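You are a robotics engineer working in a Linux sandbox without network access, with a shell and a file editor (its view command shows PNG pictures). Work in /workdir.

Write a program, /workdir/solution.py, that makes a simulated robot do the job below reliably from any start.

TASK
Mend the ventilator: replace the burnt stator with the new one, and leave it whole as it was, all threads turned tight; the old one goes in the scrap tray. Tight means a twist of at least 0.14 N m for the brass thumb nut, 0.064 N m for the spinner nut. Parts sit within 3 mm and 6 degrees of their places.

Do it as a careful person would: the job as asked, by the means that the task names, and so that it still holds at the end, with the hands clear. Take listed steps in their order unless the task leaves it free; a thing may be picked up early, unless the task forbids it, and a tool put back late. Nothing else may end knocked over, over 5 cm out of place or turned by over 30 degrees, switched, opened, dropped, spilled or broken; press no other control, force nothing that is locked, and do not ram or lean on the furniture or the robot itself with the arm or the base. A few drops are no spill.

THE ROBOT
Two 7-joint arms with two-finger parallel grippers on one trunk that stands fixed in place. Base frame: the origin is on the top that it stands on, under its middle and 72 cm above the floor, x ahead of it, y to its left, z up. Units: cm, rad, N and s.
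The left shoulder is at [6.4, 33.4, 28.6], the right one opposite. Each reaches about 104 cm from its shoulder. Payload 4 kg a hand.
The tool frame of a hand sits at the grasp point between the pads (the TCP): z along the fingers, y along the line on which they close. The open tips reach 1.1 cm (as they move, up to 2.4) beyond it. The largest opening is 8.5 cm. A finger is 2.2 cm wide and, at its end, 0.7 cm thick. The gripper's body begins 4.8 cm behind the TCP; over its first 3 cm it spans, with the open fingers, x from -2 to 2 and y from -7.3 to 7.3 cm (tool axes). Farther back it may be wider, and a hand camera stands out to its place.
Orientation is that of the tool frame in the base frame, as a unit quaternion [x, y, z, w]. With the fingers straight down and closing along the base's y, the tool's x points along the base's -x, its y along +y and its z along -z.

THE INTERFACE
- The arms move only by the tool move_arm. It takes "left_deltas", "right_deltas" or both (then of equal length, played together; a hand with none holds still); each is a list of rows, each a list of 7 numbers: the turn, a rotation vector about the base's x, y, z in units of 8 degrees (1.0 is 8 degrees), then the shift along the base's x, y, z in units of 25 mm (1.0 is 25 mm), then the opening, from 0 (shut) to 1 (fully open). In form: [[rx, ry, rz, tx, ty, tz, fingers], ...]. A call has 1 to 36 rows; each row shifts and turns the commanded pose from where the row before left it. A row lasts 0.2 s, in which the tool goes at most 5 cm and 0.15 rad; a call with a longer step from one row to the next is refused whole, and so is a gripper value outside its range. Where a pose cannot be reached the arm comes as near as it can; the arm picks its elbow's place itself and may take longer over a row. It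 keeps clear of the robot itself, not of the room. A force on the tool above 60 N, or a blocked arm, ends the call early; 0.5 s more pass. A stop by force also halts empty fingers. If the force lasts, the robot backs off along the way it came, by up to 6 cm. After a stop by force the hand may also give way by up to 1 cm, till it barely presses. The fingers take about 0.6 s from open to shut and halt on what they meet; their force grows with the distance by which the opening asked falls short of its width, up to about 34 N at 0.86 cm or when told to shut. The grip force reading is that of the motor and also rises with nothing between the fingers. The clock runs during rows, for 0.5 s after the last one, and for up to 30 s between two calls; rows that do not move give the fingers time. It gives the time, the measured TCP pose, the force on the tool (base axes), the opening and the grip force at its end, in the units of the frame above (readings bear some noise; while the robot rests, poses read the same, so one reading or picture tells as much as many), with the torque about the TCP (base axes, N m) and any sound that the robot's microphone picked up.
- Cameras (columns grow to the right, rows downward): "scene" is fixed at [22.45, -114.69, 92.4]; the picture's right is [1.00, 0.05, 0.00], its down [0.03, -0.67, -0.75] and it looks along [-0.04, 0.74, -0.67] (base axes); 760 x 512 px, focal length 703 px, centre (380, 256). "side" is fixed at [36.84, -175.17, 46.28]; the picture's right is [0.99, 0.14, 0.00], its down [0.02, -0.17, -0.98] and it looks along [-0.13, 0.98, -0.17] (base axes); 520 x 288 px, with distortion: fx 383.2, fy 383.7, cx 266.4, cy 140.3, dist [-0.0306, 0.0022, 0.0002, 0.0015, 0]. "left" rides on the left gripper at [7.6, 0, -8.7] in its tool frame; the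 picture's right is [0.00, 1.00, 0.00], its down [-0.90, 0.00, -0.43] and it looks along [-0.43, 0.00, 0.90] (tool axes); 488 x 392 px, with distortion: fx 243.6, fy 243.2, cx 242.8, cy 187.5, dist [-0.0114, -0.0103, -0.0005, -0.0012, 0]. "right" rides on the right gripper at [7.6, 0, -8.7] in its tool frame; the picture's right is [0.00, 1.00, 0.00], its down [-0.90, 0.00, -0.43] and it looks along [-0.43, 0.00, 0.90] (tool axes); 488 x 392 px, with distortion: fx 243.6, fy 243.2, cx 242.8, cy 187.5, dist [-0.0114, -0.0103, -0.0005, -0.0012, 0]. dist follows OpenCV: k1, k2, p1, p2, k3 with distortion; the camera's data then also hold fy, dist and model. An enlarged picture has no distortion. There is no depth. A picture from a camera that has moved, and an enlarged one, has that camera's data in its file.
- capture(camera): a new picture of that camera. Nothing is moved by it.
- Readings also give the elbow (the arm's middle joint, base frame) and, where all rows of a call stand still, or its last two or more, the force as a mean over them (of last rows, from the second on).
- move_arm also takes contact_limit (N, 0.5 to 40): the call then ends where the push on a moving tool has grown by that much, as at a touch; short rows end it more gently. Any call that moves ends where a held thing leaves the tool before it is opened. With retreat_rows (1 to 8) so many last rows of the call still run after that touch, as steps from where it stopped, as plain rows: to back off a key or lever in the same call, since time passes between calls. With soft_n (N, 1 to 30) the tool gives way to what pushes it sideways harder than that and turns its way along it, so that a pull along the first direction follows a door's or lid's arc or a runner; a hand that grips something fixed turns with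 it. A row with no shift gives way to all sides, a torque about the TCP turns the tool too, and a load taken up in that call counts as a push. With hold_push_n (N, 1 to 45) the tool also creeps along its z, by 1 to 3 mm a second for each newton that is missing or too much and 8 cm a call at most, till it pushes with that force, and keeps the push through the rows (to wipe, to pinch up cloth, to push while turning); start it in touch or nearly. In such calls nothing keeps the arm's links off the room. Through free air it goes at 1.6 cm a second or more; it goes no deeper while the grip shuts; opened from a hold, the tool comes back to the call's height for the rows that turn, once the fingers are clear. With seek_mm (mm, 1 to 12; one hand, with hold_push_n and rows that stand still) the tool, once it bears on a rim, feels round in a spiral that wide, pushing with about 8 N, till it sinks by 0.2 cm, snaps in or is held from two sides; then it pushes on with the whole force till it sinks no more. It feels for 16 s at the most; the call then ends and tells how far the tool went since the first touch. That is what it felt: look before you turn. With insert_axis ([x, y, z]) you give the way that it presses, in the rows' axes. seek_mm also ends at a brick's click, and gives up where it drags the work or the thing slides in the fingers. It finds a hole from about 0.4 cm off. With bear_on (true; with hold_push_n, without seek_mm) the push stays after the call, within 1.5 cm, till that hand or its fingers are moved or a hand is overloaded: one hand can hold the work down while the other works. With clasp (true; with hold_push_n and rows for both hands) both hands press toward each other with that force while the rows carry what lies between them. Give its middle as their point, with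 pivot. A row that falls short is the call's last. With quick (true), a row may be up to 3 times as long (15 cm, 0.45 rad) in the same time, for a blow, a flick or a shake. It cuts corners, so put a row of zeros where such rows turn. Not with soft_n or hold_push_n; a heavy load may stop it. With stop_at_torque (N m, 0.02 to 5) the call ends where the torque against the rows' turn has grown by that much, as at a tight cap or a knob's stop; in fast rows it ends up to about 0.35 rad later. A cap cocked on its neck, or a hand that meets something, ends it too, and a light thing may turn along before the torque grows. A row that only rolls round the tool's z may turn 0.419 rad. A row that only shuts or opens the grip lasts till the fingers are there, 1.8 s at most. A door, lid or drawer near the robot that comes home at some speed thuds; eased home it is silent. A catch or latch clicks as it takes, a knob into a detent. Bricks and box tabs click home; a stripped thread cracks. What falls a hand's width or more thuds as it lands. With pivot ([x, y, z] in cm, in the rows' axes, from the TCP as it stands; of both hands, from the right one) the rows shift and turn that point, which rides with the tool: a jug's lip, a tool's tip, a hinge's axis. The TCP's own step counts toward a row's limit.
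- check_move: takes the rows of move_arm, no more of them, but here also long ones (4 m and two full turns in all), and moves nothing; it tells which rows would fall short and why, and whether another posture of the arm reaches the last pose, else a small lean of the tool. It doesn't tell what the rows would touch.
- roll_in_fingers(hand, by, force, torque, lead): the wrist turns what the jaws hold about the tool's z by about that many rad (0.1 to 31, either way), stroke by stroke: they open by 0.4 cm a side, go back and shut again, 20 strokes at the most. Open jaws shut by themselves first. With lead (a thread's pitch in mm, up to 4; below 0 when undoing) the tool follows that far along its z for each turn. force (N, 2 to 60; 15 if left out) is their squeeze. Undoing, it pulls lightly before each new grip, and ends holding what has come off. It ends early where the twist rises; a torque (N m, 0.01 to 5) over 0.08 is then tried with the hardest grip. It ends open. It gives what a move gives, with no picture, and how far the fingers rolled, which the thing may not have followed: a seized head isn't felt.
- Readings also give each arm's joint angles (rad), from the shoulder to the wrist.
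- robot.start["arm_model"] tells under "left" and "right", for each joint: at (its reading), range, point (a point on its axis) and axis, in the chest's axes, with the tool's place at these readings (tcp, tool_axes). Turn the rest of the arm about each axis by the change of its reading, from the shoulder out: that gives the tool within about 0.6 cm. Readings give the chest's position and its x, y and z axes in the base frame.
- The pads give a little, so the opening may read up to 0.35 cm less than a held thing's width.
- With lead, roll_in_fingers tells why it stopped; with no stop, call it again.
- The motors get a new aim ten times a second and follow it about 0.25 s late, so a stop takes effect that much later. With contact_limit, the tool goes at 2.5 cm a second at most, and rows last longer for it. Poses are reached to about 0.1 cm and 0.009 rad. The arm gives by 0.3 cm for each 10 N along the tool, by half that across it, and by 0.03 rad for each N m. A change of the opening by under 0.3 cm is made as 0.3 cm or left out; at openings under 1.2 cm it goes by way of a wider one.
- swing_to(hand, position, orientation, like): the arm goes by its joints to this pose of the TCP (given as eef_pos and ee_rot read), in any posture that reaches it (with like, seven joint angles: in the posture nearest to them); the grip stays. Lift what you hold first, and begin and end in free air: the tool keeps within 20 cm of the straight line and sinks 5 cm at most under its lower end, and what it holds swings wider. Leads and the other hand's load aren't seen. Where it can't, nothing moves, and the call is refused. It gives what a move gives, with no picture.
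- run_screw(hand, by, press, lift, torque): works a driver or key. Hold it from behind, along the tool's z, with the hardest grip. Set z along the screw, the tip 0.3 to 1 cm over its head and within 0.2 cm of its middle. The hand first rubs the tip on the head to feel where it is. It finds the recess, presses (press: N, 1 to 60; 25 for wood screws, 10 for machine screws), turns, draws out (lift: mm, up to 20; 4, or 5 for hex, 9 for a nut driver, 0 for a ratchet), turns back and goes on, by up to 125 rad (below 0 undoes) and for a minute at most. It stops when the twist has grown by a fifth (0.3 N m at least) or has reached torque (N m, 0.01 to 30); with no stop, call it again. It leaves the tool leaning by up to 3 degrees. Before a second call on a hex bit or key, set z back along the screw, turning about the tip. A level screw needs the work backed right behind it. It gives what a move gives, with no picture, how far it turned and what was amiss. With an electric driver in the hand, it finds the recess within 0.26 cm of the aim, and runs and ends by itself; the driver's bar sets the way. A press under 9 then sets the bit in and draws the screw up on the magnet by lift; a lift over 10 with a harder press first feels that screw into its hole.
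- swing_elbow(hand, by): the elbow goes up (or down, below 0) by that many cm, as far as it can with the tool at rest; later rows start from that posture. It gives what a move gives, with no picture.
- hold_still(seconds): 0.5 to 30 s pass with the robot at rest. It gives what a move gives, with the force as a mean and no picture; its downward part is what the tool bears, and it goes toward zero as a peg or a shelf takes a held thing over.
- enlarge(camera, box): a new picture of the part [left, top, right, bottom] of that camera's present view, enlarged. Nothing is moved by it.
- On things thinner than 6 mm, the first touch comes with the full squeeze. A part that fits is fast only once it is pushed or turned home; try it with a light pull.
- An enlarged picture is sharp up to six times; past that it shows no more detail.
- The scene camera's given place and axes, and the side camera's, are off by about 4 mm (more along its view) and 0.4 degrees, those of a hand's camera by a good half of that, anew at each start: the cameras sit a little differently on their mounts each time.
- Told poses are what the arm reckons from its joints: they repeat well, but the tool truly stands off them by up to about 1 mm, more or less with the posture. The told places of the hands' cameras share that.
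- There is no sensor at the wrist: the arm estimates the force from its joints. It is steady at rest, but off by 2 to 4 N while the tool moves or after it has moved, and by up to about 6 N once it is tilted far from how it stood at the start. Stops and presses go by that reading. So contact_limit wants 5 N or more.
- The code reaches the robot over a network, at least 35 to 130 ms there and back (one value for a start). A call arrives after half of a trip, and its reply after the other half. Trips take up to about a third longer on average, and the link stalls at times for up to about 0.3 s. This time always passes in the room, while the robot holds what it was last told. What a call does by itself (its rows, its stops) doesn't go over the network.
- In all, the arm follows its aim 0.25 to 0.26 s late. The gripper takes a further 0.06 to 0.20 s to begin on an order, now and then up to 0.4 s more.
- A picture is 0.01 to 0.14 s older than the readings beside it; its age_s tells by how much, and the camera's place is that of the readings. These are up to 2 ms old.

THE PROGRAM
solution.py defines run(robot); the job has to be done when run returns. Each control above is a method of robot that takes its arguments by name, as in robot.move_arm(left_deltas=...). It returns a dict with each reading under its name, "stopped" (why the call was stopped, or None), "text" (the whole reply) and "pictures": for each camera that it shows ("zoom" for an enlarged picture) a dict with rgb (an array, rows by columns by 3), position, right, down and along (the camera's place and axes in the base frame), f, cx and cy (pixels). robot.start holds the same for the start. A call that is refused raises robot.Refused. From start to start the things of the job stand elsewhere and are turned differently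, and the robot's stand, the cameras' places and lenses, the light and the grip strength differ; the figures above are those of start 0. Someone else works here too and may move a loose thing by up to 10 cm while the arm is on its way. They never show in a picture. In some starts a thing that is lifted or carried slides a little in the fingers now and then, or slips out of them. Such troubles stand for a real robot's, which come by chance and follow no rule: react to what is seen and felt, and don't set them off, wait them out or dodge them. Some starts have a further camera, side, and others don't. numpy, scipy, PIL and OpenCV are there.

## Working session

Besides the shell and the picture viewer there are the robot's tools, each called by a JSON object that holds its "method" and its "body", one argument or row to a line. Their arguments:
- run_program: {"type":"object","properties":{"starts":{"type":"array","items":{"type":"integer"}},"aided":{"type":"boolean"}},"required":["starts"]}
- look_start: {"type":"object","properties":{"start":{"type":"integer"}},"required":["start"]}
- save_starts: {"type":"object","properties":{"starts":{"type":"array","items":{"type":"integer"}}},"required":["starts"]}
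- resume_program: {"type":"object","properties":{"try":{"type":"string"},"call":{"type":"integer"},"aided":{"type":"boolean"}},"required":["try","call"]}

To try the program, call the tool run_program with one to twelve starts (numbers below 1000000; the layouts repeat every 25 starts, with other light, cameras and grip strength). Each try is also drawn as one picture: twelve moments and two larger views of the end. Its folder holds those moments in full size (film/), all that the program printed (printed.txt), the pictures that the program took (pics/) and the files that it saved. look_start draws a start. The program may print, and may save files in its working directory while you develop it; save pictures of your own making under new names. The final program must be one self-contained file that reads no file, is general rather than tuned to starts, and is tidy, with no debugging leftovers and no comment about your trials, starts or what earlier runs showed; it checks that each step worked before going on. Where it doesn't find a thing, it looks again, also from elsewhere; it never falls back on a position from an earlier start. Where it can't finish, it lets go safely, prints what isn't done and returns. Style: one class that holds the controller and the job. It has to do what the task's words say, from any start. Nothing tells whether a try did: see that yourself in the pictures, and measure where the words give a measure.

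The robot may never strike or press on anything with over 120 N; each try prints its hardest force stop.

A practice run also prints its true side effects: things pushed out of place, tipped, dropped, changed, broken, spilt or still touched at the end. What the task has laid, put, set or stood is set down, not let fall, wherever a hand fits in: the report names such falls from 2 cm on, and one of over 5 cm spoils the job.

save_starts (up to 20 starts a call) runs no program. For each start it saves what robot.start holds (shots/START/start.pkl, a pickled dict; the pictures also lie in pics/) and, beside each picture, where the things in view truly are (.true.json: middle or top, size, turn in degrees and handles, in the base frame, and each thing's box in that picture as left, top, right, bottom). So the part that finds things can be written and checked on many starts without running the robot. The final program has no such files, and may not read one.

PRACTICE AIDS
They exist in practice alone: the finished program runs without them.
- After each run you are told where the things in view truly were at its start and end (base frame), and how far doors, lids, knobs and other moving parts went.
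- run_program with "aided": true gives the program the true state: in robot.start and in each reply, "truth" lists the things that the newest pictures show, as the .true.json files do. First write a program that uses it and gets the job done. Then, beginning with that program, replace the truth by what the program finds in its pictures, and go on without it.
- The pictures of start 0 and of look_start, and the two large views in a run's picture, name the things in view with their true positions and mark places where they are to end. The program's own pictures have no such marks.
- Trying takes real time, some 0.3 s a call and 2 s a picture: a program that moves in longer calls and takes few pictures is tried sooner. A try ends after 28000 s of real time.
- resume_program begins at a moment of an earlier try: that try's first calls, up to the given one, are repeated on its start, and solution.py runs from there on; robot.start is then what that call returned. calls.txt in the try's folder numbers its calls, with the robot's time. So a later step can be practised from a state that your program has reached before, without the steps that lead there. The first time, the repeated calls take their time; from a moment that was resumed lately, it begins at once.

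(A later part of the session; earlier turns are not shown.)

```bash
cd /workdir; wc -l src/*; cat src/10_head.py src/20_arm.py src/30_move.py
```

```text
   125 src/10_head.py
   244 src/20_arm.py
   231 src/30_move.py
   118 src/40_see.py
   142 src/45_fit.py
   133 src/47_find.py
   151 src/50_survey.py
   265 src/60_handle.py
   129 src/65_fallen.py
   293 src/70_job.py
  1831 total
"""Mend the ventilator: swap its burnt stator for the new one and build it up again.

Lengths are in cm and angles in degrees, unless a name or a comment says otherwise.
A pose is a place and a rotation matrix; a part's place is the middle of its underside.
"""
from collections import Counter
from contextlib import suppress
from functools import cache
from itertools import combinations, product
from types import SimpleNamespace

import cv2
import numpy as np
from scipy import ndimage
from scipy.optimize import least_squares, minimize
from scipy.sparse.csgraph import dijkstra
from scipy.spatial.transform import Rotation


class Mender:
    """The controller and the job."""

    HANDS = ("left", "right")
    UP = np.array([0.0, 0.0, 1.0])
    FULL_GAP, SQUEEZE = 8.5, 0.25
    # The mast between the arms, as spheres: x, y, z, radius.
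    MAST = np.array([(0, 0, 2.5, 5.2)]
                    + [(x, y, 9.8, 1.9) for x in (-8, -5, -2, 1, 4, 6.5) for y in (-1.7, 1.7)]
                    + [(-0.27 * (z - 10), 0, z, 2.3) for z in range(12, 80, 3)])
    BENCH_LOW, BENCH_HIGH, CELL = np.array([-30.0, -85.0]), np.array([45.0, 85.0]), 0.5

    # The ventilator. seat: height of a part's underside when it is built in; width: between the
    # fingers; hold and floor: the height at which they take it and the lowest that they may reach;
    # period: the turn after which it looks the same; leans: how the hand may lean at the motor;
    # tilts: the greatest tilt that is looked for after a fall.
    PARTS = {kind: SimpleNamespace(**dict(zip(
        ("seat", "height", "radius", "width", "hold", "floor", "period", "leans", "tilts"), row))) for kind, row in {
        "spinner": (13.8, 2.3, 1.6, 3.2, 0.9, 0.25, 30, (0,), 180),
        "impeller": (10.4, 3.4, 9.4, 3.96, 3.1, 2.43, 360, (0, -18, 18), 90),
        "collar": (8.8, 1.4, 1.05, 2.12, 0.9, 0.22, 30, (0,), 90),
        "nut": (7.4, 1.8, 1.1, 2.2, 1.3, 0.69, 30, (0, 6, -6), 180),
        "shell": (5.2, 3.6, 4.9, 2.12, 3.1, 2.42, 180, (0,), 180),
        "stator": (2.15, 4.3, 4.9, 7.4, 2.0, 1.35, 90, (-60, -47), 90)}.items()}
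    STACK = ("shell", "second nut", "first nut", "collar", "impeller", "spinner")
    # Holds on a part that lies anyhow: height on its axis, width, the bearings along which the fingers
    # may close (none: along the axis) and how far they may point off the axis.
    HOLDS = {"spinner": [(0.65, 3.2, range(0, 180, 3), 180), (1.1, 2.3, (), 180)],
             "impeller": [(2.9, 3.96, range(0, 180, 3), 20)],
             "collar": [(0.7, 2.12, range(0, 180, 3), 180), (0.7, 1.4, (), 180)],
             "nut": [(1.25, 2.2, range(0, 180, 3), 180), (0.9, 1.8, (), 180)],
             "shell": [(2.9, 2.12, range(0, 180, 3), 20), (1.1, 7.36, range(-6, 99, 3), 180)],
             "stator": [(2.2, 7.4, (0, 90), 180)]}
    # Threads: turns from first catch to tight, rise per turn, the hand's sweep, twist to tighten in N m.
    THREADS = {"spinner": SimpleNamespace(turns=3.0, pitch=0.08, sweep=120.0, twist=0.11),
               "nut": SimpleNamespace(turns=6.0, pitch=0.1, sweep=96.0, twist=0.24)}
    STUDS = {"first nut": np.array([2.93, -2.93, 0.0]), "second nut": np.array([-2.93, 2.93, 0.0])}
    BASE_TOP, STUD_TOP, SHAFT_TOP, CLEAR, TRAY_FLOOR = 2.3, 8.8, 13.8, 15.2, 0.4
    BLADE_GAP, KEY_PLAY = 42.0, 19.0
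    # Edges to be seen, as upright prisms: x, y, radius, bottom, top and, if not round, the half
    # lengths of the straight sides. One without height is a hole's mouth or a flat disc; it faces
    # up, or down where its bottom is None.
    SHAPES = {
        "spinner": [(0, 0, 1.55, -0.05, 1.33), (0, 0, 0.3, None, 0.0)],
        "impeller": [(0, 0, 2.0, 1.9, 3.4), (0, 0, 0.28, 3.4, 3.4)],
        "collar": [(0, 0, 1.05, 0.0, 1.4), (0, 0, 0.53, 1.4, 1.4), (0, 0, 0.53, None, 0.0)],
        "nut": [(0, 0, 1.03, 0.7, 1.8), (0, 0, 0.6, 0.0, 0.7), (0, 0, 0.33, 1.8, 1.8), (0, 0, 0.33, None, 0.0)],
        "shell": [(0, 0, 3.68, 0.0, 2.22), (0, 0, 1.08, 2.2, 3.6)]
                 + [(x, -x, radius, *face) for x in (-2.95, 2.95) for radius in (0.73, 0.35) for face in ((2.2, 2.2), (None, 2.0))]
                 + [(2.4 * np.cos(angle), 2.4 * np.sin(angle), 0.44, 2.2, 2.2) for angle in np.radians(range(45, 405, 60))],
        "stator": [(0, 0, 0.64, 1.3, 3.11, 3.03, 3.03)] + [(x, y, 0.37, 3.11, 3.11) for x in (-2.93, 2.93) for y in (-2.93, 2.93)],
        "tray": [(0, 0, 1.2, 2.53, 2.53, 5.76, 5.76)],
        "base": [(0, 0, 0.05, 0.0, 2.3, 6.45, 7.47), (0, 0, 1.57, 13.8, 15.1), (0, 0, 2.0, 13.8, 13.8)]
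                + [(x, y, 0.4, 2.35, 2.35) for x in (-5.32, 5.32) for y in (-6.33, 6.33)],
        "studs": [(x, -x, *rod) for x in (-2.95, 2.95) for rod in ((0.29, 5.3, 8.68), (0.2, 8.8, 8.8))]
                 + [(0, 0, 1.95, 5.55, 5.55), (0, 0, 0.7, 6.0, 6.0)],
        "stud": [(0, 0, 0.29, 7.4, 8.7), (0, 0, 0.2, 8.8, 8.8), (0, 0, 0.74, 7.4, 7.4)],
        "shaft": [(0, 0, 0.4, 10.2, 12.4), (0, 0, 0.24, 12.4, 13.67), (0, 0, 0.15, 13.8, 13.8)]}
    DOME = (0.61, 1.76)  # the spinner's cap: height of its sphere's middle, and radius
    # tint and leeway: colour, as the difference from the bench's; shade: dark or bright; ring and level: where
    # on the thing that colour shows; beyond: the radius from which it no longer does; field: the radius
    # of a close look; sure: the least agreement with its edges that counts as seeing it.
    LOOKS = {kind: SimpleNamespace(**dict(zip(
        ("tint", "leeway", "shade", "ring", "level", "beyond", "field", "sure"), row))) for kind, row in {
        "spinner": ((-0.09, -0.39), (0.09, 0.14), 1, (0.0, 1.4), 1.3, 2.3, 3.2, 0.26),
        "impeller": ((-0.85, -0.53), (0.55, 0.3), 0, (0.0, 8.0), 1.3, 11.0, 4.4, 0.38),
        "collar": ((-0.11, -0.47), (0.12, 0.19), -1, (0.5, 1.0), 1.2, 1.7, 2.7, 0.4),
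        "nut": ((0.06, 0.48), (0.19, 0.35), 0, (0.3, 1.0), 1.6, 1.7, 2.7, 0.36),
        "shell": ((-0.12, -0.48), (0.09, 0.14), 1, (0.0, 3.5), 2.0, 5.2, 6.4, 0.38),
        "burnt stator": ((-0.03, -0.42), (0.15, 0.19), -1, (2.4, 3.6), 3.2, 5.6, 6.4, 0.34),
        "new stator": ((0.62, 0.35), (0.4, 0.5), 0, (2.3, 3.1), 3.9, 4.0, 6.4, 0.34),
        "tray": ((0.7, -0.5), (0.4, 0.3), 0, (0.0, 7.0), 1.6, 10.5, 12.0, 0.25)}.items()}

    class Slipped(Exception):
        """The part has left the fingers."""

    class Blocked(Exception):
        """The arm cannot get to a pose."""

    def __init__(self, robot):
        self.robot = robot
        self.now = robot.start
        chest = np.array(self.now["chest position"], float)
        self.arm = {}
        for hand, side in zip(self.HANDS, (1, -1)):
            model = robot.start["arm_model"][hand]
            axes = np.array(model["axis"], float)
            self.arm[hand] = SimpleNamespace(
                at=np.array(model["at"]), range=np.array(model["range"]),
                points=np.array(model["point"]) + chest,
                axes=axes / np.linalg.norm(axes, axis=1, keepdims=True),
                tcp=np.array(model["tcp"]) + chest,
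                tool=Rotation.from_matrix(np.array(model["tool_axes"]).T).as_matrix(),
                side=side, home=(np.array([38.0, 55.0 * side, 32.0]), self.tool(34 * side)),
                aim=self.pose(hand), gap=self.now[hand + "_finger_gap"], mount=np.zeros(6), held=None, barred=[], trail=[],
                tint=np.array([0.14, 0.56]))
        for hand, arm in self.arm.items():
            arm.resting = self.spheres(hand, self.postures(hand, arm.home[0][None], arm.home[1][None])[0])
        self.cells = self.grid(self.BENCH_LOW, self.BENCH_HIGH, self.CELL)
        self.bare = np.zeros(self.cells.shape[:2], bool)
        self.columns, self.bounds, self.front = np.zeros((0, 4)), np.array([-68.0, 68.0]), self.BENCH_HIGH[0]
        self.things, self.seats, self.blades_at_first = {}, {}, 0.0
        # Parts on their seats, nuts that may hold on their threads, nuts tightened, parts not known to stand well.
        self.built, self.fast, self.tight, self.lost, self.scrapped = set(), set(), set(), [], False
        self.worker, self.helper = self.HANDS

    # ------------------------------------------------------------------ geometry

    @staticmethod
    def spin(angle):
        """Rotation about the vertical; an array of angles gives an array of them."""
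        return Rotation.from_rotvec(np.multiply.outer(angle, [0.0, 0.0, 1.0]), degrees=True).as_matrix()

    @staticmethod
    def heading(angle):
        return np.array([np.cos(np.radians(angle)), np.sin(np.radians(angle)), 0.0])

    @staticmethod
    def bearing(vector):
        return float(np.degrees(np.arctan2(vector[1], vector[0])))

    @staticmethod
    def wrap(angle, period=360.0):
        return (angle + period / 2) % period - period / 2

    @classmethod
    def yaw(cls, pose):
        return cls.bearing(pose[1][:, 1]) - 90.0

    @staticmethod
    def compose(outer, inner):
        return outer[0] + outer[1] @ inner[0], outer[1] @ inner[1]

    @staticmethod
    def invert(pose):
        return -pose[1].T @ pose[0], pose[1].T

    @classmethod
    def tool(cls, yaw, lean=0.0):
        """Fingers down, camera toward yaw; the hand leans toward (+) or away from (-) the camera."""
        tip = Rotation.from_euler("y", lean, degrees=True).as_matrix()
        return cls.spin(yaw) @ tip @ np.diag([1.0, -1.0, -1.0])

    @staticmethod
    def tip(gap):
        """How far the finger tips reach beyond the TCP at this opening."""
        return float(np.sqrt(5.715 ** 2 - (gap / 2 - 0.49) ** 2) - 3.25)

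    @staticmethod
    def kind(name):
        return name.split()[-1]

    def part(self, name):
        return self.PARTS[self.kind(name)]

    def middle(self, name, pose):
        return pose[0] + pose[1][:, 2] * self.part(name).height / 2

    def depth(self, name, tilt):
        """How far a tilted part reaches below its middle, at the most."""
        part = self.part(name)
        return abs(np.cos(np.radians(tilt))) * part.height / 2 + abs(np.sin(np.radians(tilt))) * part.radius

    @staticmethod
    def tilt(pose):
        return float(np.degrees(np.arccos(np.clip(pose[1][2, 2], -1, 1))))

    def bulk(self, name, pose):
        """A part at a pose as spheres: their centres and their radii."""
        part = self.part(name)
        ring = [self.heading(angle) * (part.radius - part.height / 2) for angle in range(0, 360, 24)]
        return self.middle(name, pose) + (ring + [np.zeros(3)]) @ pose[1].T, np.full(len(ring) + 1, part.height / 2)

    # ------------------------------------------------------------------ arm model

    def pose(self, hand):
        return (np.array(self.now[hand + "_eef_pos"], float),
                Rotation.from_quat(self.now[hand + "_ee_rot"]).as_matrix())

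    def joints(self, hand):
        return np.array(self.now[hand + "_joint angles"], float)

    def hand_yaw(self, hand):
        return self.yaw(self.arm[hand].aim) + 180.0

    def other(self, hand):
        return self.HANDS[1 - self.HANDS.index(hand)]

    def chain(self, hand, q):
        """Tool poses, joint points and joint axes for a batch of postures."""
        arm = self.arm[hand]
        turn, shift = np.tile(np.eye(3), (len(q), 1, 1)), np.zeros((len(q), 3))
        points, axes = [], []
        for point, axis, angle in zip(arm.points, arm.axes, (q - arm.at).T):
            points.append(turn @ point + shift)
            axes.append(turn @ axis)
            step = Rotation.from_rotvec(axes[-1] * angle[:, None]).as_matrix()
            turn = step @ turn
            shift = np.einsum("nij,nj->ni", step, shift - points[-1]) + points[-1]
        return turn @ arm.tcp + shift, turn @ arm.tool, np.stack(points, 1), np.stack(axes, 1)

    def solve(self, hand, places, turns, seeds, rounds=25):
        """Postures for a batch of tool poses, and which of the poses they reach."""
        low, high = self.arm[hand].range.T + np.array([[0.05], [-0.05]])
        q = np.array(seeds, float)
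        for _ in range(rounds):
            place, turn, points, axes = self.chain(hand, q)
            twist = Rotation.from_matrix(turns @ turn.transpose(0, 2, 1)).as_rotvec()
            error = np.hstack([places - place, 30 * twist])
            reached = np.linalg.norm(error, axis=1) < 0.1
            if reached.all():
                break
            jacobian = np.concatenate([np.cross(axes, place[:, None] - points), 30 * axes], 2)
            for _ in range(2):
                square = jacobian.transpose(0, 2, 1) @ jacobian + 4 * np.eye(6)
                step = (jacobian @ np.linalg.solve(square, error[..., None]))[..., 0]
                jacobian[((q <= low) & (step < 0)) | ((q >= high) & (step > 0))] = 0.0
            step *= 0.4 / np.maximum(0.4, np.abs(step).max(1, keepdims=True))
            q = np.clip(q + step, low, high)
        return q, reached

    def spare(self, hand, q):
        """How far the joints are from their ends, in rad; the elbow's swivel can make up for the last one."""
        low, high = self.arm[hand].range.T
        return np.minimum(np.minimum(q - low, high - q)[:, :6].min(1), 1.2 - np.abs(np.sin(q[:, 1]) * q[:, 2]))

    def wrists(self, hand, places, turns):
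        """The wrist's middle, seen from the shoulder, for a batch of tool poses."""
        arm = self.arm[hand]
        return places - np.linalg.norm(arm.tcp - arm.points[5]) * turns[:, :, 2] - arm.points[1]

    def postures(self, hand, places, turns):
        """Elbow-up postures for a batch of tool poses, found from a straight, unturned arm."""
        wrists = self.wrists(hand, places, turns)
        seeds = np.tile([0.0, 0.45, 0.0, 1.7, 0.0, 1.0, 0.0], (len(places), 1))
        seeds[:, 0] = np.arctan2(wrists[:, 1], wrists[:, 0]) * np.sign(self.arm[hand].axes[0, 2])
        _, turn, _, axes = self.chain(hand, seeds)
        swivel = Rotation.from_matrix(turns @ turn.transpose(0, 2, 1)).as_quat(canonical=True)
        seeds[:, 6] = np.clip(2 * np.arctan2((swivel[:, :3] * axes[:, 6]).sum(1), swivel[:, 3]), -3, 3)
        q, reached = self.solve(hand, places, turns, seeds)
        wound = np.flatnonzero(np.abs(q[:, 6]) > 2.99)
        if len(wound):
            seeds = q[wound] * [1, 1, 1, 1, 1, 1, -1]
            other, found = self.solve(hand, places[wound], turns[wound], seeds)
            better = found & (~reached[wound] | (np.abs(other[:, 2]) < np.abs(q[wound, 2])))
            q[wound[better]], reached[wound[better]] = other[better], True
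        return q, reached

    def body(self, hand, q, gap):
        """Spheres round the hand and round the links, for a batch of postures."""
        half, tip = gap / 2, self.tip(gap)
        side = [(0, half + 0.4, tip - 1.1, 1.1), (0, half + 0.7, tip - 2.9, 1.3),
                (0, half + 1.5, tip - 4.9, 1.9), (0, 3.7 + 0.42 * half, tip - 7.4, 1.7),
< truncated lines 285-333 >
        elif kind == "tray":
            shape = [(*(self.spin(side) @ [6.6, along, 0])[:2], 0.7, 2.5)
                     for side in (0, 90, 180, 270) for along in np.arange(-6.4, 6.5, 1.6)] + [(0, 0, 6.5, -2.0)]
        elif kind == "stator":
            shape = [(0, 0, 3.7, 4.3)] + [(x, y, 1.3, 3.2) for x in (-2.5, 2.5) for y in (-2.5, 2.5)]
        else:
            part = self.part(name)
            shape = [(0, 0, part.radius, min(part.height, 2.3)), (0, 0, part.width / 2, part.height)]
        shape = np.array(shape, float)
        return np.c_[place[:2] + shape[:, :2] @ turn[:2, :2].T, shape[:, 2], place[2] + shape[:, 3]]

    def obstacles(self, skip=()):
        """Columns for the arms' feet, for known things and for whatever else stands on the bench."""
        feet = [(*arm.points[0, :2], 4.8, 30.0) for arm in self.arm.values()]
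        return np.vstack([feet, self.columns] + [self.outline(name) for name in self.things if name not in skip])

    def clearance(self, hand, q, gap, skip=(), rival=None):
        """Free room round the arm and its load for a batch of postures."""
        robot = np.vstack([self.MAST + [0, 0, 0, 0.7], self.spheres(self.other(hand)) if rival is None else rival])
        columns, room = self.obstacles(skip), []
        for batch in np.array_split(q, 1 + len(q) // 30):
            (centres, radii), (links, thick) = self.body(hand, batch, gap)
            own = np.linalg.norm(centres[:, :, None] - links[:, None, :3], axis=3) - radii[:, None] - thick[0]
            gaps = [self.above(centres, radii, columns), self.apart(centres, radii, robot),
                    self.apart(links, thick, robot), own.min((1, 2)) - 0.5,
                    (centres[:, :, 2] - radii).min(1) + 1.5, links[:, :, 0].min(1) + 12.0, 40.0 * (batch[:, 1] + 0.32),
                    (np.ptp(self.bounds) / 2 - np.abs(centres[:, :, 1] - self.bounds.mean()) - radii).min(1)]
            if self.arm[hand].held:
                gaps += [self.above(*self.load(hand, batch), columns), self.apart(*self.load(hand, batch), robot)]
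            room.append(np.min(gaps, axis=0))
        return np.concatenate(room)

    def ease(self, hand, places, turns, gap, skip=(), rival=None, margin=0.3):
        """How well the arm can take each of these poses: 0 at best, minus infinity where it cannot."""
        ease = np.full(len(places), -np.inf)
        span = np.linalg.norm(self.wrists(hand, places, turns), axis=1)
        usable = (span > 26.0) & (span < 71.5)
        for place, turn in self.arm[hand].barred:
            usable &= (np.linalg.norm(places - place, axis=1) > 3.0) | (np.abs(turns - turn).max((1, 2)) > 0.2)
        index = np.flatnonzero(usable)
        if len(index):
            q, reached = self.postures(hand, places[index], turns[index])
            spare = self.spare(hand, q)
            room = self.clearance(hand, q, gap, skip, self.arm[self.other(hand)].resting if rival is None else rival)
            cost = (3.0 - np.minimum(room, 3.0)) + 3 * np.maximum(0.6 - spare, 0) + 0.15 * np.abs(q[:, 6])
            ease[index] = np.where(reached & (room > margin) & (spare > 0.12), -cost, -np.inf)
        return ease

    # ------------------------------------------------------------------ motion

    @staticmethod
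    def between(start, end, stride=4.0, sweep=8.4):
        """Evenly spaced poses on the straight way from one pose to another, without the first."""
        shift = end[0] - start[0]
        twist = Rotation.from_matrix(end[1] @ start[1].T).as_rotvec()
        count = int(max(1, np.ceil(np.linalg.norm(shift) / stride),
                        np.ceil(np.degrees(np.linalg.norm(twist)) / sweep)))
        return [(start[0] + shift * part, Rotation.from_rotvec(twist * part).as_matrix() @ start[1])
                for part in np.arange(1, count + 1) / count]

    def rows(self, hand, steps):
        """(place, turn, gap) steps as the argument that move_arm takes."""
        rows, (place, turn) = [], self.arm[hand].aim
        for new_place, new_turn, gap in steps:
            twist = Rotation.from_matrix(new_turn @ turn.T).as_rotvec(degrees=True)
            rows.append(np.r_[twist / 8, (new_place - place) / 2.5, np.clip(gap / self.FULL_GAP, 0, 1)].round(7).tolist())
            place, turn = new_place, new_turn
        return {hand + "_deltas": rows}

    def play(self, hand, steps, **options):
        """Run (place, turn, gap) steps. Returns whether all of them were done."""
        arm = self.arm[hand]
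        for first in range(0, len(steps), 36):
            start, chunk = arm.aim, steps[first:first + 36]
            self.now = self.robot.move_arm(**self.rows(hand, chunk), **options)
            arm.aim, arm.gap = chunk[-1][:2], chunk[-1][2]
            cut_short = bool(self.now["stopped"]) or "out of reach" in self.now["text"]
            if cut_short:
                arm.aim = self.stopped_at(hand, start[0], arm.aim[0])
            self.check_hold(hand)
            if cut_short:
                return False
        return True

    def stopped_at(self, hand, start, end):
        """The commanded pose after a call that ended early: on its line, as far as the tool got."""
        place, turn = self.pose(hand)
        way = (end - start) / max(np.linalg.norm(end - start), 1e-9)
        on_line = start + way * ((place - start) @ way)
        aimed = self.arm[hand].aim[1]
        if np.linalg.norm(on_line - place) > 0.3 or Rotation.from_matrix(aimed @ turn.T).magnitude() > 0.03:
            return place, turn
        return on_line, aimed

    def check_hold(self, hand):
        """When the fingers have closed on the place where the part was, open them, rise and raise Slipped."""
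        held = self.arm[hand].held
        if held and self.now[hand + "_finger_gap"] < self.arm[hand].gap + self.SQUEEZE / 2:
            self.release(hand)
            self.lose(held.name)
            self.things[held.name][0][2] = 0.0
            self.grip(hand, self.opening(held.width))
            self.shift(hand, 6.0 * self.UP, stride=1.5)
            raise self.Slipped(held.name)

    def lose(self, name):
        """Note that a part has to be looked for and may have to be righted."""
        self.built.discard(name)
        self.lost = [other for other in self.lost if other != name] + [name]

    def release(self, hand):
        """Book the held part as standing where the hand has it now."""
        arm = self.arm[hand]
        place, turn = self.compose(self.pose(hand), arm.held.pose)
        self.things[arm.held.name] = place, self.spin(self.yaw((place, turn)))
        arm.held = None

    def glide(self, hand, *poses, gap=None, stride=4.0, **options):
        """Straight moves through these poses."""
        arm = self.arm[hand]
        gap = arm.gap if gap is None else gap
        steps, start = [], arm.aim
        for end in poses:
            steps += [(*pose, gap) for pose in self.between(start, end, stride)]
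            start = end
        return self.play(hand, steps, **options)

    def shift(self, hand, by, **options):
        place, turn = self.arm[hand].aim
        return self.glide(hand, (place + by, turn), **options)

    def settle(self, hand, pose):
        """Creep onto a pose until the readings agree with it."""
        for _ in range(3):
            error = pose[0] - self.pose(hand)[0]
            if np.linalg.norm(error[:2]) < 0.045 or np.linalg.norm(error) > 0.4:
                break
            self.shift(hand, 0.8 * error)

    def grip(self, hand, gap):
        """Drive the fingers to an opening and return the opening that they reach."""
        self.play(hand, [(*self.arm[hand].aim, gap)])
        return self.now[hand + "_finger_gap"]

    def sweep(self, hand, start, end):
        """The postures on the way from one to another when all joints turn evenly."""
        fine = np.linspace(start, end, 12)
        length = np.linalg.norm(np.diff(self.chain(hand, fine)[0], axis=0), axis=1).sum()
        return np.linspace(start, end, 2 + int(max(length / 2.0, np.abs(end - start).max() / 0.12)))

    def waypoints(self, hand, goal):
        """The present and the goal's posture, then some passed lately, between the two, near them and out in the open."""
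        arm = self.arm[hand]
        ends = [self.solve(hand, arm.aim[0][None], arm.aim[1][None], self.joints(hand)[None])[0],
                self.postures(hand, goal[0][None], goal[1][None])[0]]
        seeds = np.repeat(np.linspace(*np.vstack(ends), 6), 4, axis=0)
        places, turns = self.chain(hand, seeds)[:2]
        places[:, 2] = max(arm.aim[0][2], goal[0][2]) + 1.2
        tries = [self.solve(hand, places + np.outer([-4, 0, 5, 10] * 6, [1, 0, 0]), turns, seeds)]
        shifts = np.array([(0, 0, 5), (0, 0, 10), (0, 0, 17), (6, 0, 8), (12, 0, 16),
                           (3, 7, 10), (3, -7, 10), (14, 10, 18), (14, -10, 18)])
        hubs = np.array(list(product((28, 42), np.arange(-15, 60, 18) * arm.side, (32,))))
        for (place, turn), q in zip((arm.aim, goal), ends):
            tries += [self.solve(hand, place + shifts, np.tile(turn, (len(shifts), 1, 1)), np.tile(q, (len(shifts), 1))),
                      self.postures(hand, hubs, np.tile(turn, (len(hubs), 1, 1)))]
        return np.vstack(ends + arm.trail[-5:] + [q[reached & (self.spare(hand, q) > 0.15)] for q, reached in tries])

    def route(self, hand, goal, gap, failed, margin):
        """The legs, as postures, of the shortest clear way to a pose; none where there is no way."""
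        nodes = self.waypoints(hand, goal)
        room = self.clearance(hand, nodes, gap)
        usable = (room > 0.5) | (np.arange(len(nodes)) < 2)
        nodes, room = nodes[usable], room[usable]
        places = self.chain(hand, nodes)[0]
        cost = 6.0 + np.linalg.norm(places[:, None] - places, axis=2) + 8 * np.abs(nodes[:, None] - nodes).max(2)
        if self.arm[hand].held:
            # A load is kept low and away from the bench's edge, in case it slips.
            risk = np.maximum(places[:, 2], 8.0) / 8.0 + np.maximum(places[:, 0] - self.front + 8.0, 0) / 3.0
            cost *= risk[:, None] + risk
        for leg in failed:
            cost[np.ix_(*(np.abs(nodes - end).max(1) < 0.35 for end in leg[[0, -1]]))] = 0.0
        legs = {}
        while room[1] > -0.4:
            before = dijkstra(cost, indices=0, return_predecessors=True)[1]
            if before[1] < 0:
                break
            stops = [1]
            while stops[0]:
                stops.insert(0, before[stops[0]])
            pairs = list(zip(stops, stops[1:]))
            for a, b in (pair for pair in pairs if pair not in legs):
                leg = self.sweep(hand, nodes[a], nodes[b])
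                ramp = 0.1 * np.arange(len(leg)) - 0.3
                needed = np.minimum(margin, np.minimum(room[a] + ramp, room[b] + ramp[::-1]))
                if (self.clearance(hand, leg, gap) < needed).any():
                    cost[a, b] = 0.0
                    break
                legs[a, b] = leg
            else:
                return [legs[pair] for pair in pairs]
        return []

    def follow(self, hand, leg, gap, goal=None):
        """Lead the tool along the poses of these postures, in stretches that keep the elbow up."""
        poses = list(zip(*self.chain(hand, leg[1:])[:2]))
        poses = (poses[:-1] + [goal or poses[-1]])[::-1][::1 if self.arm[hand].held else 2][::-1]
        count = min(len(poses), 1 + int(max(np.ptp(leg[:, 0]) / 0.9, len(poses) / 36)))
        for stretch in np.array_split(np.arange(len(poses)), count):
            stretch = [poses[index] for index in stretch]
            if not (self.reaches(hand, stretch) and self.glide(hand, *stretch, gap=gap, stride=4.9)):
                return False
            self.raise_elbow(hand)
        self.arm[hand].trail.append(leg[[0, -1]])
        return True

    def reaches(self, hand, poses):
        """Ask the robot whether straight moves through these poses are within its reach."""
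        steps = [(*pose, self.arm[hand].gap) for pose in poses]
        return "fall short" not in self.robot.check_move(**self.rows(hand, steps))["text"]

    def travel(self, hand, goal, gap=None):
        """Go through free air to a pose, in the posture that suits it."""
        arm, failed = self.arm[hand], []
        gap = arm.gap if gap is None else gap
        self.raise_elbow(hand)
        for attempt in range(7):
            narrow = min(gap, arm.gap)
            width = self.now[hand + "_finger_gap"] if arm.held else narrow
            legs = self.route(hand, goal, width, failed, 1.3) or self.route(hand, goal, width, failed, 0.5)
            for leg in legs:
                if not self.follow(hand, leg, narrow, goal if leg is legs[-1] else None):
                    failed.append(leg)
                    break
            else:
                if legs:
                    if gap != narrow:
                        self.grip(hand, gap)
                    return
            if (attempt == 3 or not legs) and not self.unwind(hand):
                break
        arm.barred.append(goal)
        raise self.Blocked("the %s arm has no clear way" % hand)

    def unwind(self, hand):
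        """Get out of an awkward posture by a swing in the open. Returns whether the posture changed."""
        arm = self.arm[hand]
        if np.abs(self.postures(hand, arm.aim[0][None], arm.aim[1][None])[0] - self.joints(hand)).max() < 0.6:
            return False
        place, turn = arm.aim
        ways = [(np.r_[place[:2], max(place[2], 32.0)], turn), (np.array([max(place[0], 40.0), place[1], 34.0]), turn)]
        return self.reaches(hand, ways) and self.glide(hand, *ways) and self.swing(hand)

    def swing(self, hand):
        """Change to the usual posture for the present pose, which lies in the open. Returns whether it was done."""
        arm = self.arm[hand]
        like = self.postures(hand, arm.aim[0][None], arm.aim[1][None])[0][0]
        try:
            self.now = self.robot.swing_to(hand=hand, position=arm.aim[0].tolist(), like=like.tolist(),
                                           orientation=Rotation.from_matrix(arm.aim[1]).as_quat().tolist())
        except self.robot.Refused:
            return False
        arm.aim = self.pose(hand)
        self.check_hold(hand)
        return True

    def raise_elbow(self, hand):
        """Bring the elbow back up when it has wandered sideways."""
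        if abs(np.sin(self.joints(hand)[1:3]).prod()) > 0.14:
            self.now = self.robot.swing_elbow(hand=hand, by=25.0)
            self.check_hold(hand)

    def rest(self, hand):
        """Take an empty hand out to its side, clear of the bench and of the other arm."""
        arm = self.arm[hand]
        if np.linalg.norm(arm.aim[0] - arm.home[0]) > 1.0:
            self.travel(hand, arm.home, self.FULL_GAP)
            if np.abs(self.spheres(hand) - arm.resting).max() > 1.5:
                self.swing(hand)
```

```bash
cd /workdir; cat src/40_see.py src/45_fit.py
```

```text
    # ------------------------------------------------------------------ pictures

    def view(self, picture, hand=None, mount=None):
        """A picture with its camera, corrected for how a hand's camera sits on its mount."""
        axes = Rotation.from_matrix(np.stack([picture["right"], picture["down"], picture["along"]], 1)).as_matrix()
        if mount is None:
            mount = self.arm[hand].mount if hand else np.zeros(6)
        return SimpleNamespace(
            picture=picture, hand=hand, rgb=picture["rgb"], eye=picture["position"] + axes @ mount[:3],
            axes=axes @ Rotation.from_rotvec(mount[3:], degrees=True).as_matrix(),
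            f=np.array([picture["f"], picture.get("fy", picture["f"])]),
            centre=np.array([picture["cx"], picture["cy"]]) - 0.5, dist=picture.get("dist"), slopes={})

    @staticmethod
    def distort(view, flat):
        if view.dist is None:
            return flat
        k1, k2, p1, p2, k3 = view.dist
        x, y = np.moveaxis(np.clip(flat, -1.5, 1.5), -1, 0)
        r2 = x * x + y * y
        scale = 1 + r2 * (k1 + r2 * (k2 + r2 * k3))
        return np.stack([x * scale + 2 * p1 * x * y + p2 * (r2 + 2 * x * x),
                         y * scale + 2 * p2 * x * y + p1 * (r2 + 2 * y * y)], -1)

    @classmethod
    def project(cls, view, points):
        local = (np.asarray(points, float) - view.eye) @ view.axes
        return view.centre + view.f * cls.distort(view, local[..., :2] / np.maximum(local[..., 2:], 1e-3))

    @classmethod
    def land(cls, view, pixels, height):
        """Where the rays through these pixels meet the level plane at a height."""
        flat = seen = (pixels - view.centre) / view.f
        for _ in range(5):
            flat = flat + seen - cls.distort(view, flat)
        rays = np.concatenate([flat, np.ones_like(flat[..., :1])], -1) @ view.axes.T
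        return view.eye + rays * (height - view.eye[2]) / rays[..., 2:]

    @staticmethod
    def sample(image, pixels):
        """Values of an image at a two-dimensional array of pixels; zero outside it."""
        pixels = np.clip(pixels, -9, 9999).astype(np.float32)
        return cv2.remap(image, pixels[..., 0], pixels[..., 1], cv2.INTER_LINEAR)

    @staticmethod
    def grid(low, high, step, height=0.0):
        x, y = np.meshgrid(*(np.arange(a, b, step) for a, b in zip(low[:2], high[:2])), indexing="ij")
        return np.stack([x, y, np.full_like(x, height, dtype=float)], -1)

    def pause(self, hand):
        """Let the arm come to rest."""
        self.now = self.robot.hold_still(seconds=0.5)
        self.check_hold(hand)

    def snap(self, hand):
        self.pause(hand)
        return self.view(self.robot.capture(camera=hand)["pictures"][hand], hand)

    def zoom(self, hand, middle, radius):
        """An enlarged picture of what lies within a radius of a point."""
        self.pause(hand)
        start = self.robot.start
        lens = self.view(start["pictures"][hand], hand)
        then = np.array(start[hand + "_eef_pos"]), Rotation.from_quat(start[hand + "_ee_rot"]).as_matrix()
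        point = self.compose(then, self.compose(self.invert(self.pose(hand)), (middle, np.eye(3))))[0]
        size = np.array(lens.rgb.shape[1::-1])
        half = size * np.clip(radius * lens.f[0] / np.linalg.norm(point - lens.eye) / size[1], 1 / 12, 1 / 2)
        pixel = np.clip(self.project(lens, point), half, size - half)
        box = np.r_[pixel - half, pixel + half].round().astype(int).tolist()
        return self.view(self.robot.enlarge(camera=hand, box=box)["pictures"]["zoom"], hand)

    @staticmethod
    def tints(view):
        """Per pixel: log ratios red over green and green over blue, and log brightness."""
        light = np.log(cv2.GaussianBlur(view.rgb.astype(np.float32), (0, 0), 1.0) + 8)
        return light[..., 0] - light[..., 1], light[..., 1] - light[..., 2], light.mean(2)

    def bench_mask(self, view):
        """The pixels that show the bare, yellow bench."""
        red, yellow, _ = self.tints(view)
        likely = (yellow > 0.38) & (red > -0.02) & (red < 0.32)
        if likely.mean() < 0.02:
            return np.zeros(red.shape, np.float32)
        near = (np.abs(red - np.median(red[likely])) < 0.065) & (np.abs(yellow - np.median(yellow[likely])) < 0.17)
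        return ndimage.binary_opening(ndimage.binary_closing(near, iterations=2), iterations=2).astype(np.float32)

    def calibrate(self, hand, views):
        """Find the camera's true seat on the hand: all its pictures must agree on the bench's grain."""
        step = 0.14
        ground = self.grid(self.BENCH_LOW, self.BENCH_HIGH, step)
        plans, matches = [], []
        for view in views:
            pixels, light = self.project(view, ground), self.tints(view)[2]
            bare = self.sample(self.bench_mask(view), pixels) > 0.99
            flat = self.sample(light, pixels)
            grain = np.clip(128 + 600 * (flat - cv2.GaussianBlur(flat, (0, 0), 5)), 0, 255).astype(np.uint8)
            close = np.linalg.norm(ground - view.eye, axis=2) < 1.5 * view.eye[2]
            plans.append((view, grain, ndimage.binary_erosion(bare & close, iterations=12)))
        for (one, grain, bare), (two, other_grain, other_bare) in combinations(plans, 2):
            marks = cv2.goodFeaturesToTrack(grain, 120, 0.03, 10, mask=(bare & other_bare).astype(np.uint8), blockSize=9)
            if marks is None:
                continue
            moved, _, _ = cv2.calcOpticalFlowPyrLK(grain, other_grain, marks, None, winSize=(19, 19), maxLevel=1)
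            back, _, _ = cv2.calcOpticalFlowPyrLK(other_grain, grain, moved, None, winSize=(19, 19), maxLevel=1)
            good = np.linalg.norm(back - marks, axis=2)[:, 0] < 0.4
            spots = [ground[0, 0] + np.c_[found[good, 0, ::-1] * step, np.zeros(good.sum())] for found in (marks, moved)]
            matches.append([(view.picture, self.project(view, spot)) for view, spot in zip((one, two), spots)])

        def misfit(mount):
            ends = [[self.land(self.view(picture, mount=mount), pixels, 0.0) for picture, pixels in pair] for pair in matches]
            return np.concatenate([((a - b)[:, :2] / 0.05).ravel() for a, b in ends] + [mount / 0.3])

        mount = self.arm[hand].mount
        for scale in (6.0, 1.0):
            mount = least_squares(misfit, mount, loss="cauchy", f_scale=scale).x
        self.arm[hand].mount = mount
        return int((np.abs(misfit(mount)[:-6]) < 2).sum() / 2)

    # ------------------------------------------------------------------ matching shapes to pictures

    @staticmethod
    @cache
    def rim(radius, half_x=0.0, half_y=0.0):
        """Evenly spaced points round a rounded rectangle, and the directions in which it runs there."""
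        angles = np.radians(np.arange(2.5, 365, 5.0))
        path = np.exp(1j * angles) * radius + np.sign(np.cos(angles)) * half_x + 1j * np.sign(np.sin(angles)) * half_y
        run = np.r_[0.0, np.cumsum(np.abs(np.diff(path)))]
        at = np.linspace(0, run[-1], int(min(12 + 3 * run[-1], 64)), endpoint=False) + 0.01
        here, ahead = np.interp(at, run, path), np.interp(at + 0.01, run, path)
        return [np.c_[z.real, z.imag, np.zeros(len(z))] for z in (here, (ahead - here) / np.abs(ahead - here))]

    def contours(self, shape, pose, eye):
        """Points on the edges of a shape that an eye can see, with the edges' directions, in the shape's frame."""
        eye, found, solids = pose[1].T @ (eye - pose[0]), [], []
        for x, y, radius, bottom, top, *halves in self.SHAPES[shape]:
            points, ways = self.rim(radius, *halves)
            points = points + [x, y, 0]
            slant = (ways[:, 1] * (eye[0] - points[:, 0]) - ways[:, 0] * (eye[1] - points[:, 1])) / np.linalg.norm(eye)
            facing, knurled = slant > 0, (slant > 0.7) & (shape in self.THREADS and radius > 1.0)
            if bottom is not None and top > bottom:
                solids.append(((x, y), halves or 0.0, radius, bottom, top))
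                for level, open_to_eye in ((top, eye[2] > top), (bottom, eye[2] < bottom)):
                    found.append(np.hstack([points + level * self.UP, ways])[facing | open_to_eye])
                for corner in points[knurled | (facing != np.roll(facing, 1))]:
                    found += [[*corner[:2], level, *self.UP] for level in np.arange(bottom + 0.2, top, 0.25)]
            elif (eye[2] > top) == (bottom is not None):
                found.append(np.hstack([points + top * self.UP, ways]))
        if shape == "spinner":
            middle, radius = self.DOME[0] * self.UP, self.DOME[1]
            found[0] = found[0][((found[0][:, :3] - middle) * (eye - found[0][:, :3])).sum(1) > 0]
            toward = Rotation.align_vectors(eye - middle, self.UP)[0].as_matrix()
            points, ways = self.rim(radius)
            points = middle + (points + self.UP * radius ** 2 / np.linalg.norm(eye - middle)) @ toward.T
            found.append(np.hstack([points, ways @ toward.T])[points[:, 2] > solids[0][-1]])
        found = np.vstack(found)
        rays = found[:, None, :3] + np.arange(0.2, 3.0, 0.3)[:, None] * eye / np.linalg.norm(eye)
        hidden = np.zeros(len(found), bool)
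        for centre, halves, radius, bottom, top in solids if len(solids) > 1 else ():
            inside = np.linalg.norm(np.maximum(np.abs(rays[..., :2] - centre) - halves, 0), axis=2) < radius - 0.1
            hidden |= (inside & (rays[..., 2] > bottom + 0.05) & (rays[..., 2] < top - 0.05)).any(1)
        return found[~hidden].reshape(-1, 2, 3).transpose(1, 0, 2)

    @staticmethod
    def slopes(view, blur):
        """Per pixel: the products xx, xy and yy of the colour gradient, scaled so that clear edges peak near one."""
        if blur not in view.slopes:
            light = cv2.GaussianBlur(np.sqrt(view.rgb.astype(np.float32)), (0, 0), blur)
            light += 1.5 * (light - light.mean(2, keepdims=True))
            x, y = cv2.Sobel(light, -1, 1, 0), cv2.Sobel(light, -1, 0, 1)
            products = np.stack([(x * x).sum(2), (x * y).sum(2), (y * y).sum(2)], -1)
            steep = np.sqrt(products[..., 0] + products[..., 2])
            peak = cv2.dilate(steep, np.ones((1 + 2 * int(1.5 * blur + 1),) * 2, np.uint8))
            view.slopes[blur] = products / (peak + 1.5 * np.median(steep) + 0.01)[..., None] ** 2
        return view.slopes[blur]

    def agreement(self, view, contours, places, turn, blur):
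        """For each place: how well these contours lie on the picture's edges, blurred by so many cm; from 0 to 1."""
        blur *= view.f[0] / np.linalg.norm(view.eye - places.mean(0))
        slopes = self.slopes(view, 1.15 ** max(0, round(np.log(blur) / np.log(1.15))))
        points = places[:, None] + contours[0] @ turn.T
        pixels, middle = self.project(view, points), points[len(points) // 2]
        x, y = (self.project(view, middle + 0.02 * contours[1] @ turn.T) - pixels[len(points) // 2]).T
        xx, xy, yy = np.moveaxis(self.sample(slopes, pixels), -1, 0)
        along = np.maximum(xx * x * x + 2 * xy * x * y + yy * y * y, 0) / (x * x + y * y + 1e-12)
        return np.maximum(np.sqrt(np.maximum(xx + yy - along, 0)) - np.sqrt(along), 0).mean(1)

    def extent(self, shape):
        """A shape's greatest radius, and the point on its axis about which it is turned while it is fitted."""
        radius = max(edge[2] + np.hypot(*edge[:2]) + max(edge[5:], default=0) for edge in self.SHAPES[shape])
        return radius, self.UP * (self.PARTS[shape].height / 2 if shape in self.PARTS else 0.0)

    def scan(self, views, shape, middle, turns, shifts, blur):
        """For each rotation of a shape the pose with the best of these shifts of its middle; the best first."""
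        tries, pivot = [], self.extent(shape)[1]
        for turn in turns:
            place = middle - turn @ pivot
            contours = [self.contours(shape, (place, turn), view.eye) for view in views]
            scores = np.mean([self.agreement(view, edges, place + shifts, turn, blur) for view, edges in zip(views, contours)], axis=0)
            tries.append((self.merit(scores.max(), contours), (place + shifts[scores.argmax()], turn)))
        return [pose for _, pose in sorted(tries, key=lambda item: -item[0])]

    @staticmethod
    def merit(agreement, contours):
        """Of two poses that agree equally well, the one that explains more edges is the likelier."""
        return (agreement - 0.15) * np.sqrt(sum(edges.shape[1] for edges in contours))

    def polish(self, views, shape, pose, moves, blurs):
        """The best pose nearby and its agreement; moves: the steps, as shift and rotation vector, that it may take."""
        def moved(change):
            turn = Rotation.from_rotvec(change @ moves[:, 3:]).as_matrix() @ pose[1]
            return pose[0] + change @ moves[:, :3] + (pose[1] - turn) @ pivot, turn

        def misfit(change):
            place, turn = moved(change)
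            return -np.mean([self.agreement(view, edges, place[None], turn, blur) for view, edges in zip(views, contours)])

        pivot = self.extent(shape)[1]
        options = dict(xatol=0.02, fatol=1e-3, initial_simplex=0.6 * np.eye(len(moves) + 1, len(moves), -1))
        for blur in blurs:
            contours = [self.contours(shape, pose, view.eye) for view in views]
            result = minimize(misfit, np.zeros(len(moves)), method="Nelder-Mead", options=options)
            pose = moved(result.x)
        return pose, -result.fun

    def fit(self, views, shape, pose, spans, frame=np.eye(3)):
        """The pose near a given one in which a shape fits the pictures best, and how well it does.

        spans: how far it may lie off along the x, y and z of frame, in yaw and in pitch.
        """
        spans, (radius, pivot) = np.r_[spans, np.zeros(5 - len(spans))], self.extent(shape)
        pixel = min(np.linalg.norm(view.eye - pose[0]) / view.f[0] for view in views)
        step = max(2.5 * pixel, spans[:3].max() / 20)
        steps = step * np.array([1, 1, 3, 1.5 / radius, 3 / radius])
        counts = np.r_[spans[:3], np.radians(spans[3:])] // steps
        ranges = [np.arange(-count, count + 1) * unit for count, unit in zip(counts, steps)]
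        turns = [Rotation.from_rotvec(frame @ [0, pitch, yaw]).as_matrix() @ pose[1] for yaw, pitch in product(*ranges[3:])]
        shifts = np.array(list(product(*ranges[:3]))) @ frame.T
        best = self.scan(views, shape, pose[0] + pose[1] @ pivot, turns, shifts, 0.7 * step)[0]
        moves = np.kron(np.eye(2), frame.T)[[0, 1, 2, 5, 4]] * steps[:, None]
        return self.polish(views, shape, best, moves[spans > 0], (0.7 * step, 1.3 * pixel))

    def fit_freely(self, views, kind, middle):
        """The pose of a part that lies anyhow with its middle near a point, and how well it fits the pictures."""
        part, radius = self.PARTS[kind], self.extent(kind)[0]
        step, turns = 0.17 * radius, []
        rolls = np.arange(0, part.period, 15.0) if kind in ("stator", "shell") else [0.0]
        for tilt in np.arange(0, part.tilts + 1, 15.0):
            sides = np.linspace(0, 360, max(1, round(24 * np.sin(np.radians(tilt)))), endpoint=False)
            turns += [Rotation.from_euler("ZYZ", (side, tilt, roll), degrees=True).as_matrix() for side, roll in product(sides, rolls)]
        reach = range(-15, 16) if kind == "impeller" else range(-3, 4)
        shifts = np.array(list(product(reach, reach, 2.5 * np.arange(-5, 6)))) * step
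        fits, pixel = [], np.linalg.norm(views[0].eye - middle) / views[0].f[0]
        for pose in self.scan(views, kind, middle, turns, shifts, 0.6 * step):
            if all(pose[1][:, 2] @ other[1][:, 2] < 0.9 for other, _ in fits):
                moves = np.kron(np.diag([step, step / radius]), pose[1].T)[:5 if len(rolls) == 1 else 6]
                fits.append(self.polish(views, kind, pose, moves, (0.6 * step, 0.3 * step, 1.3 * pixel)))
                if len(fits) == (6 if part.radius > 2.0 else 24):
                    break
        return max(fits, key=lambda fit: self.merit(fit[1], [self.contours(kind, fit[0], view.eye) for view in views]))
```

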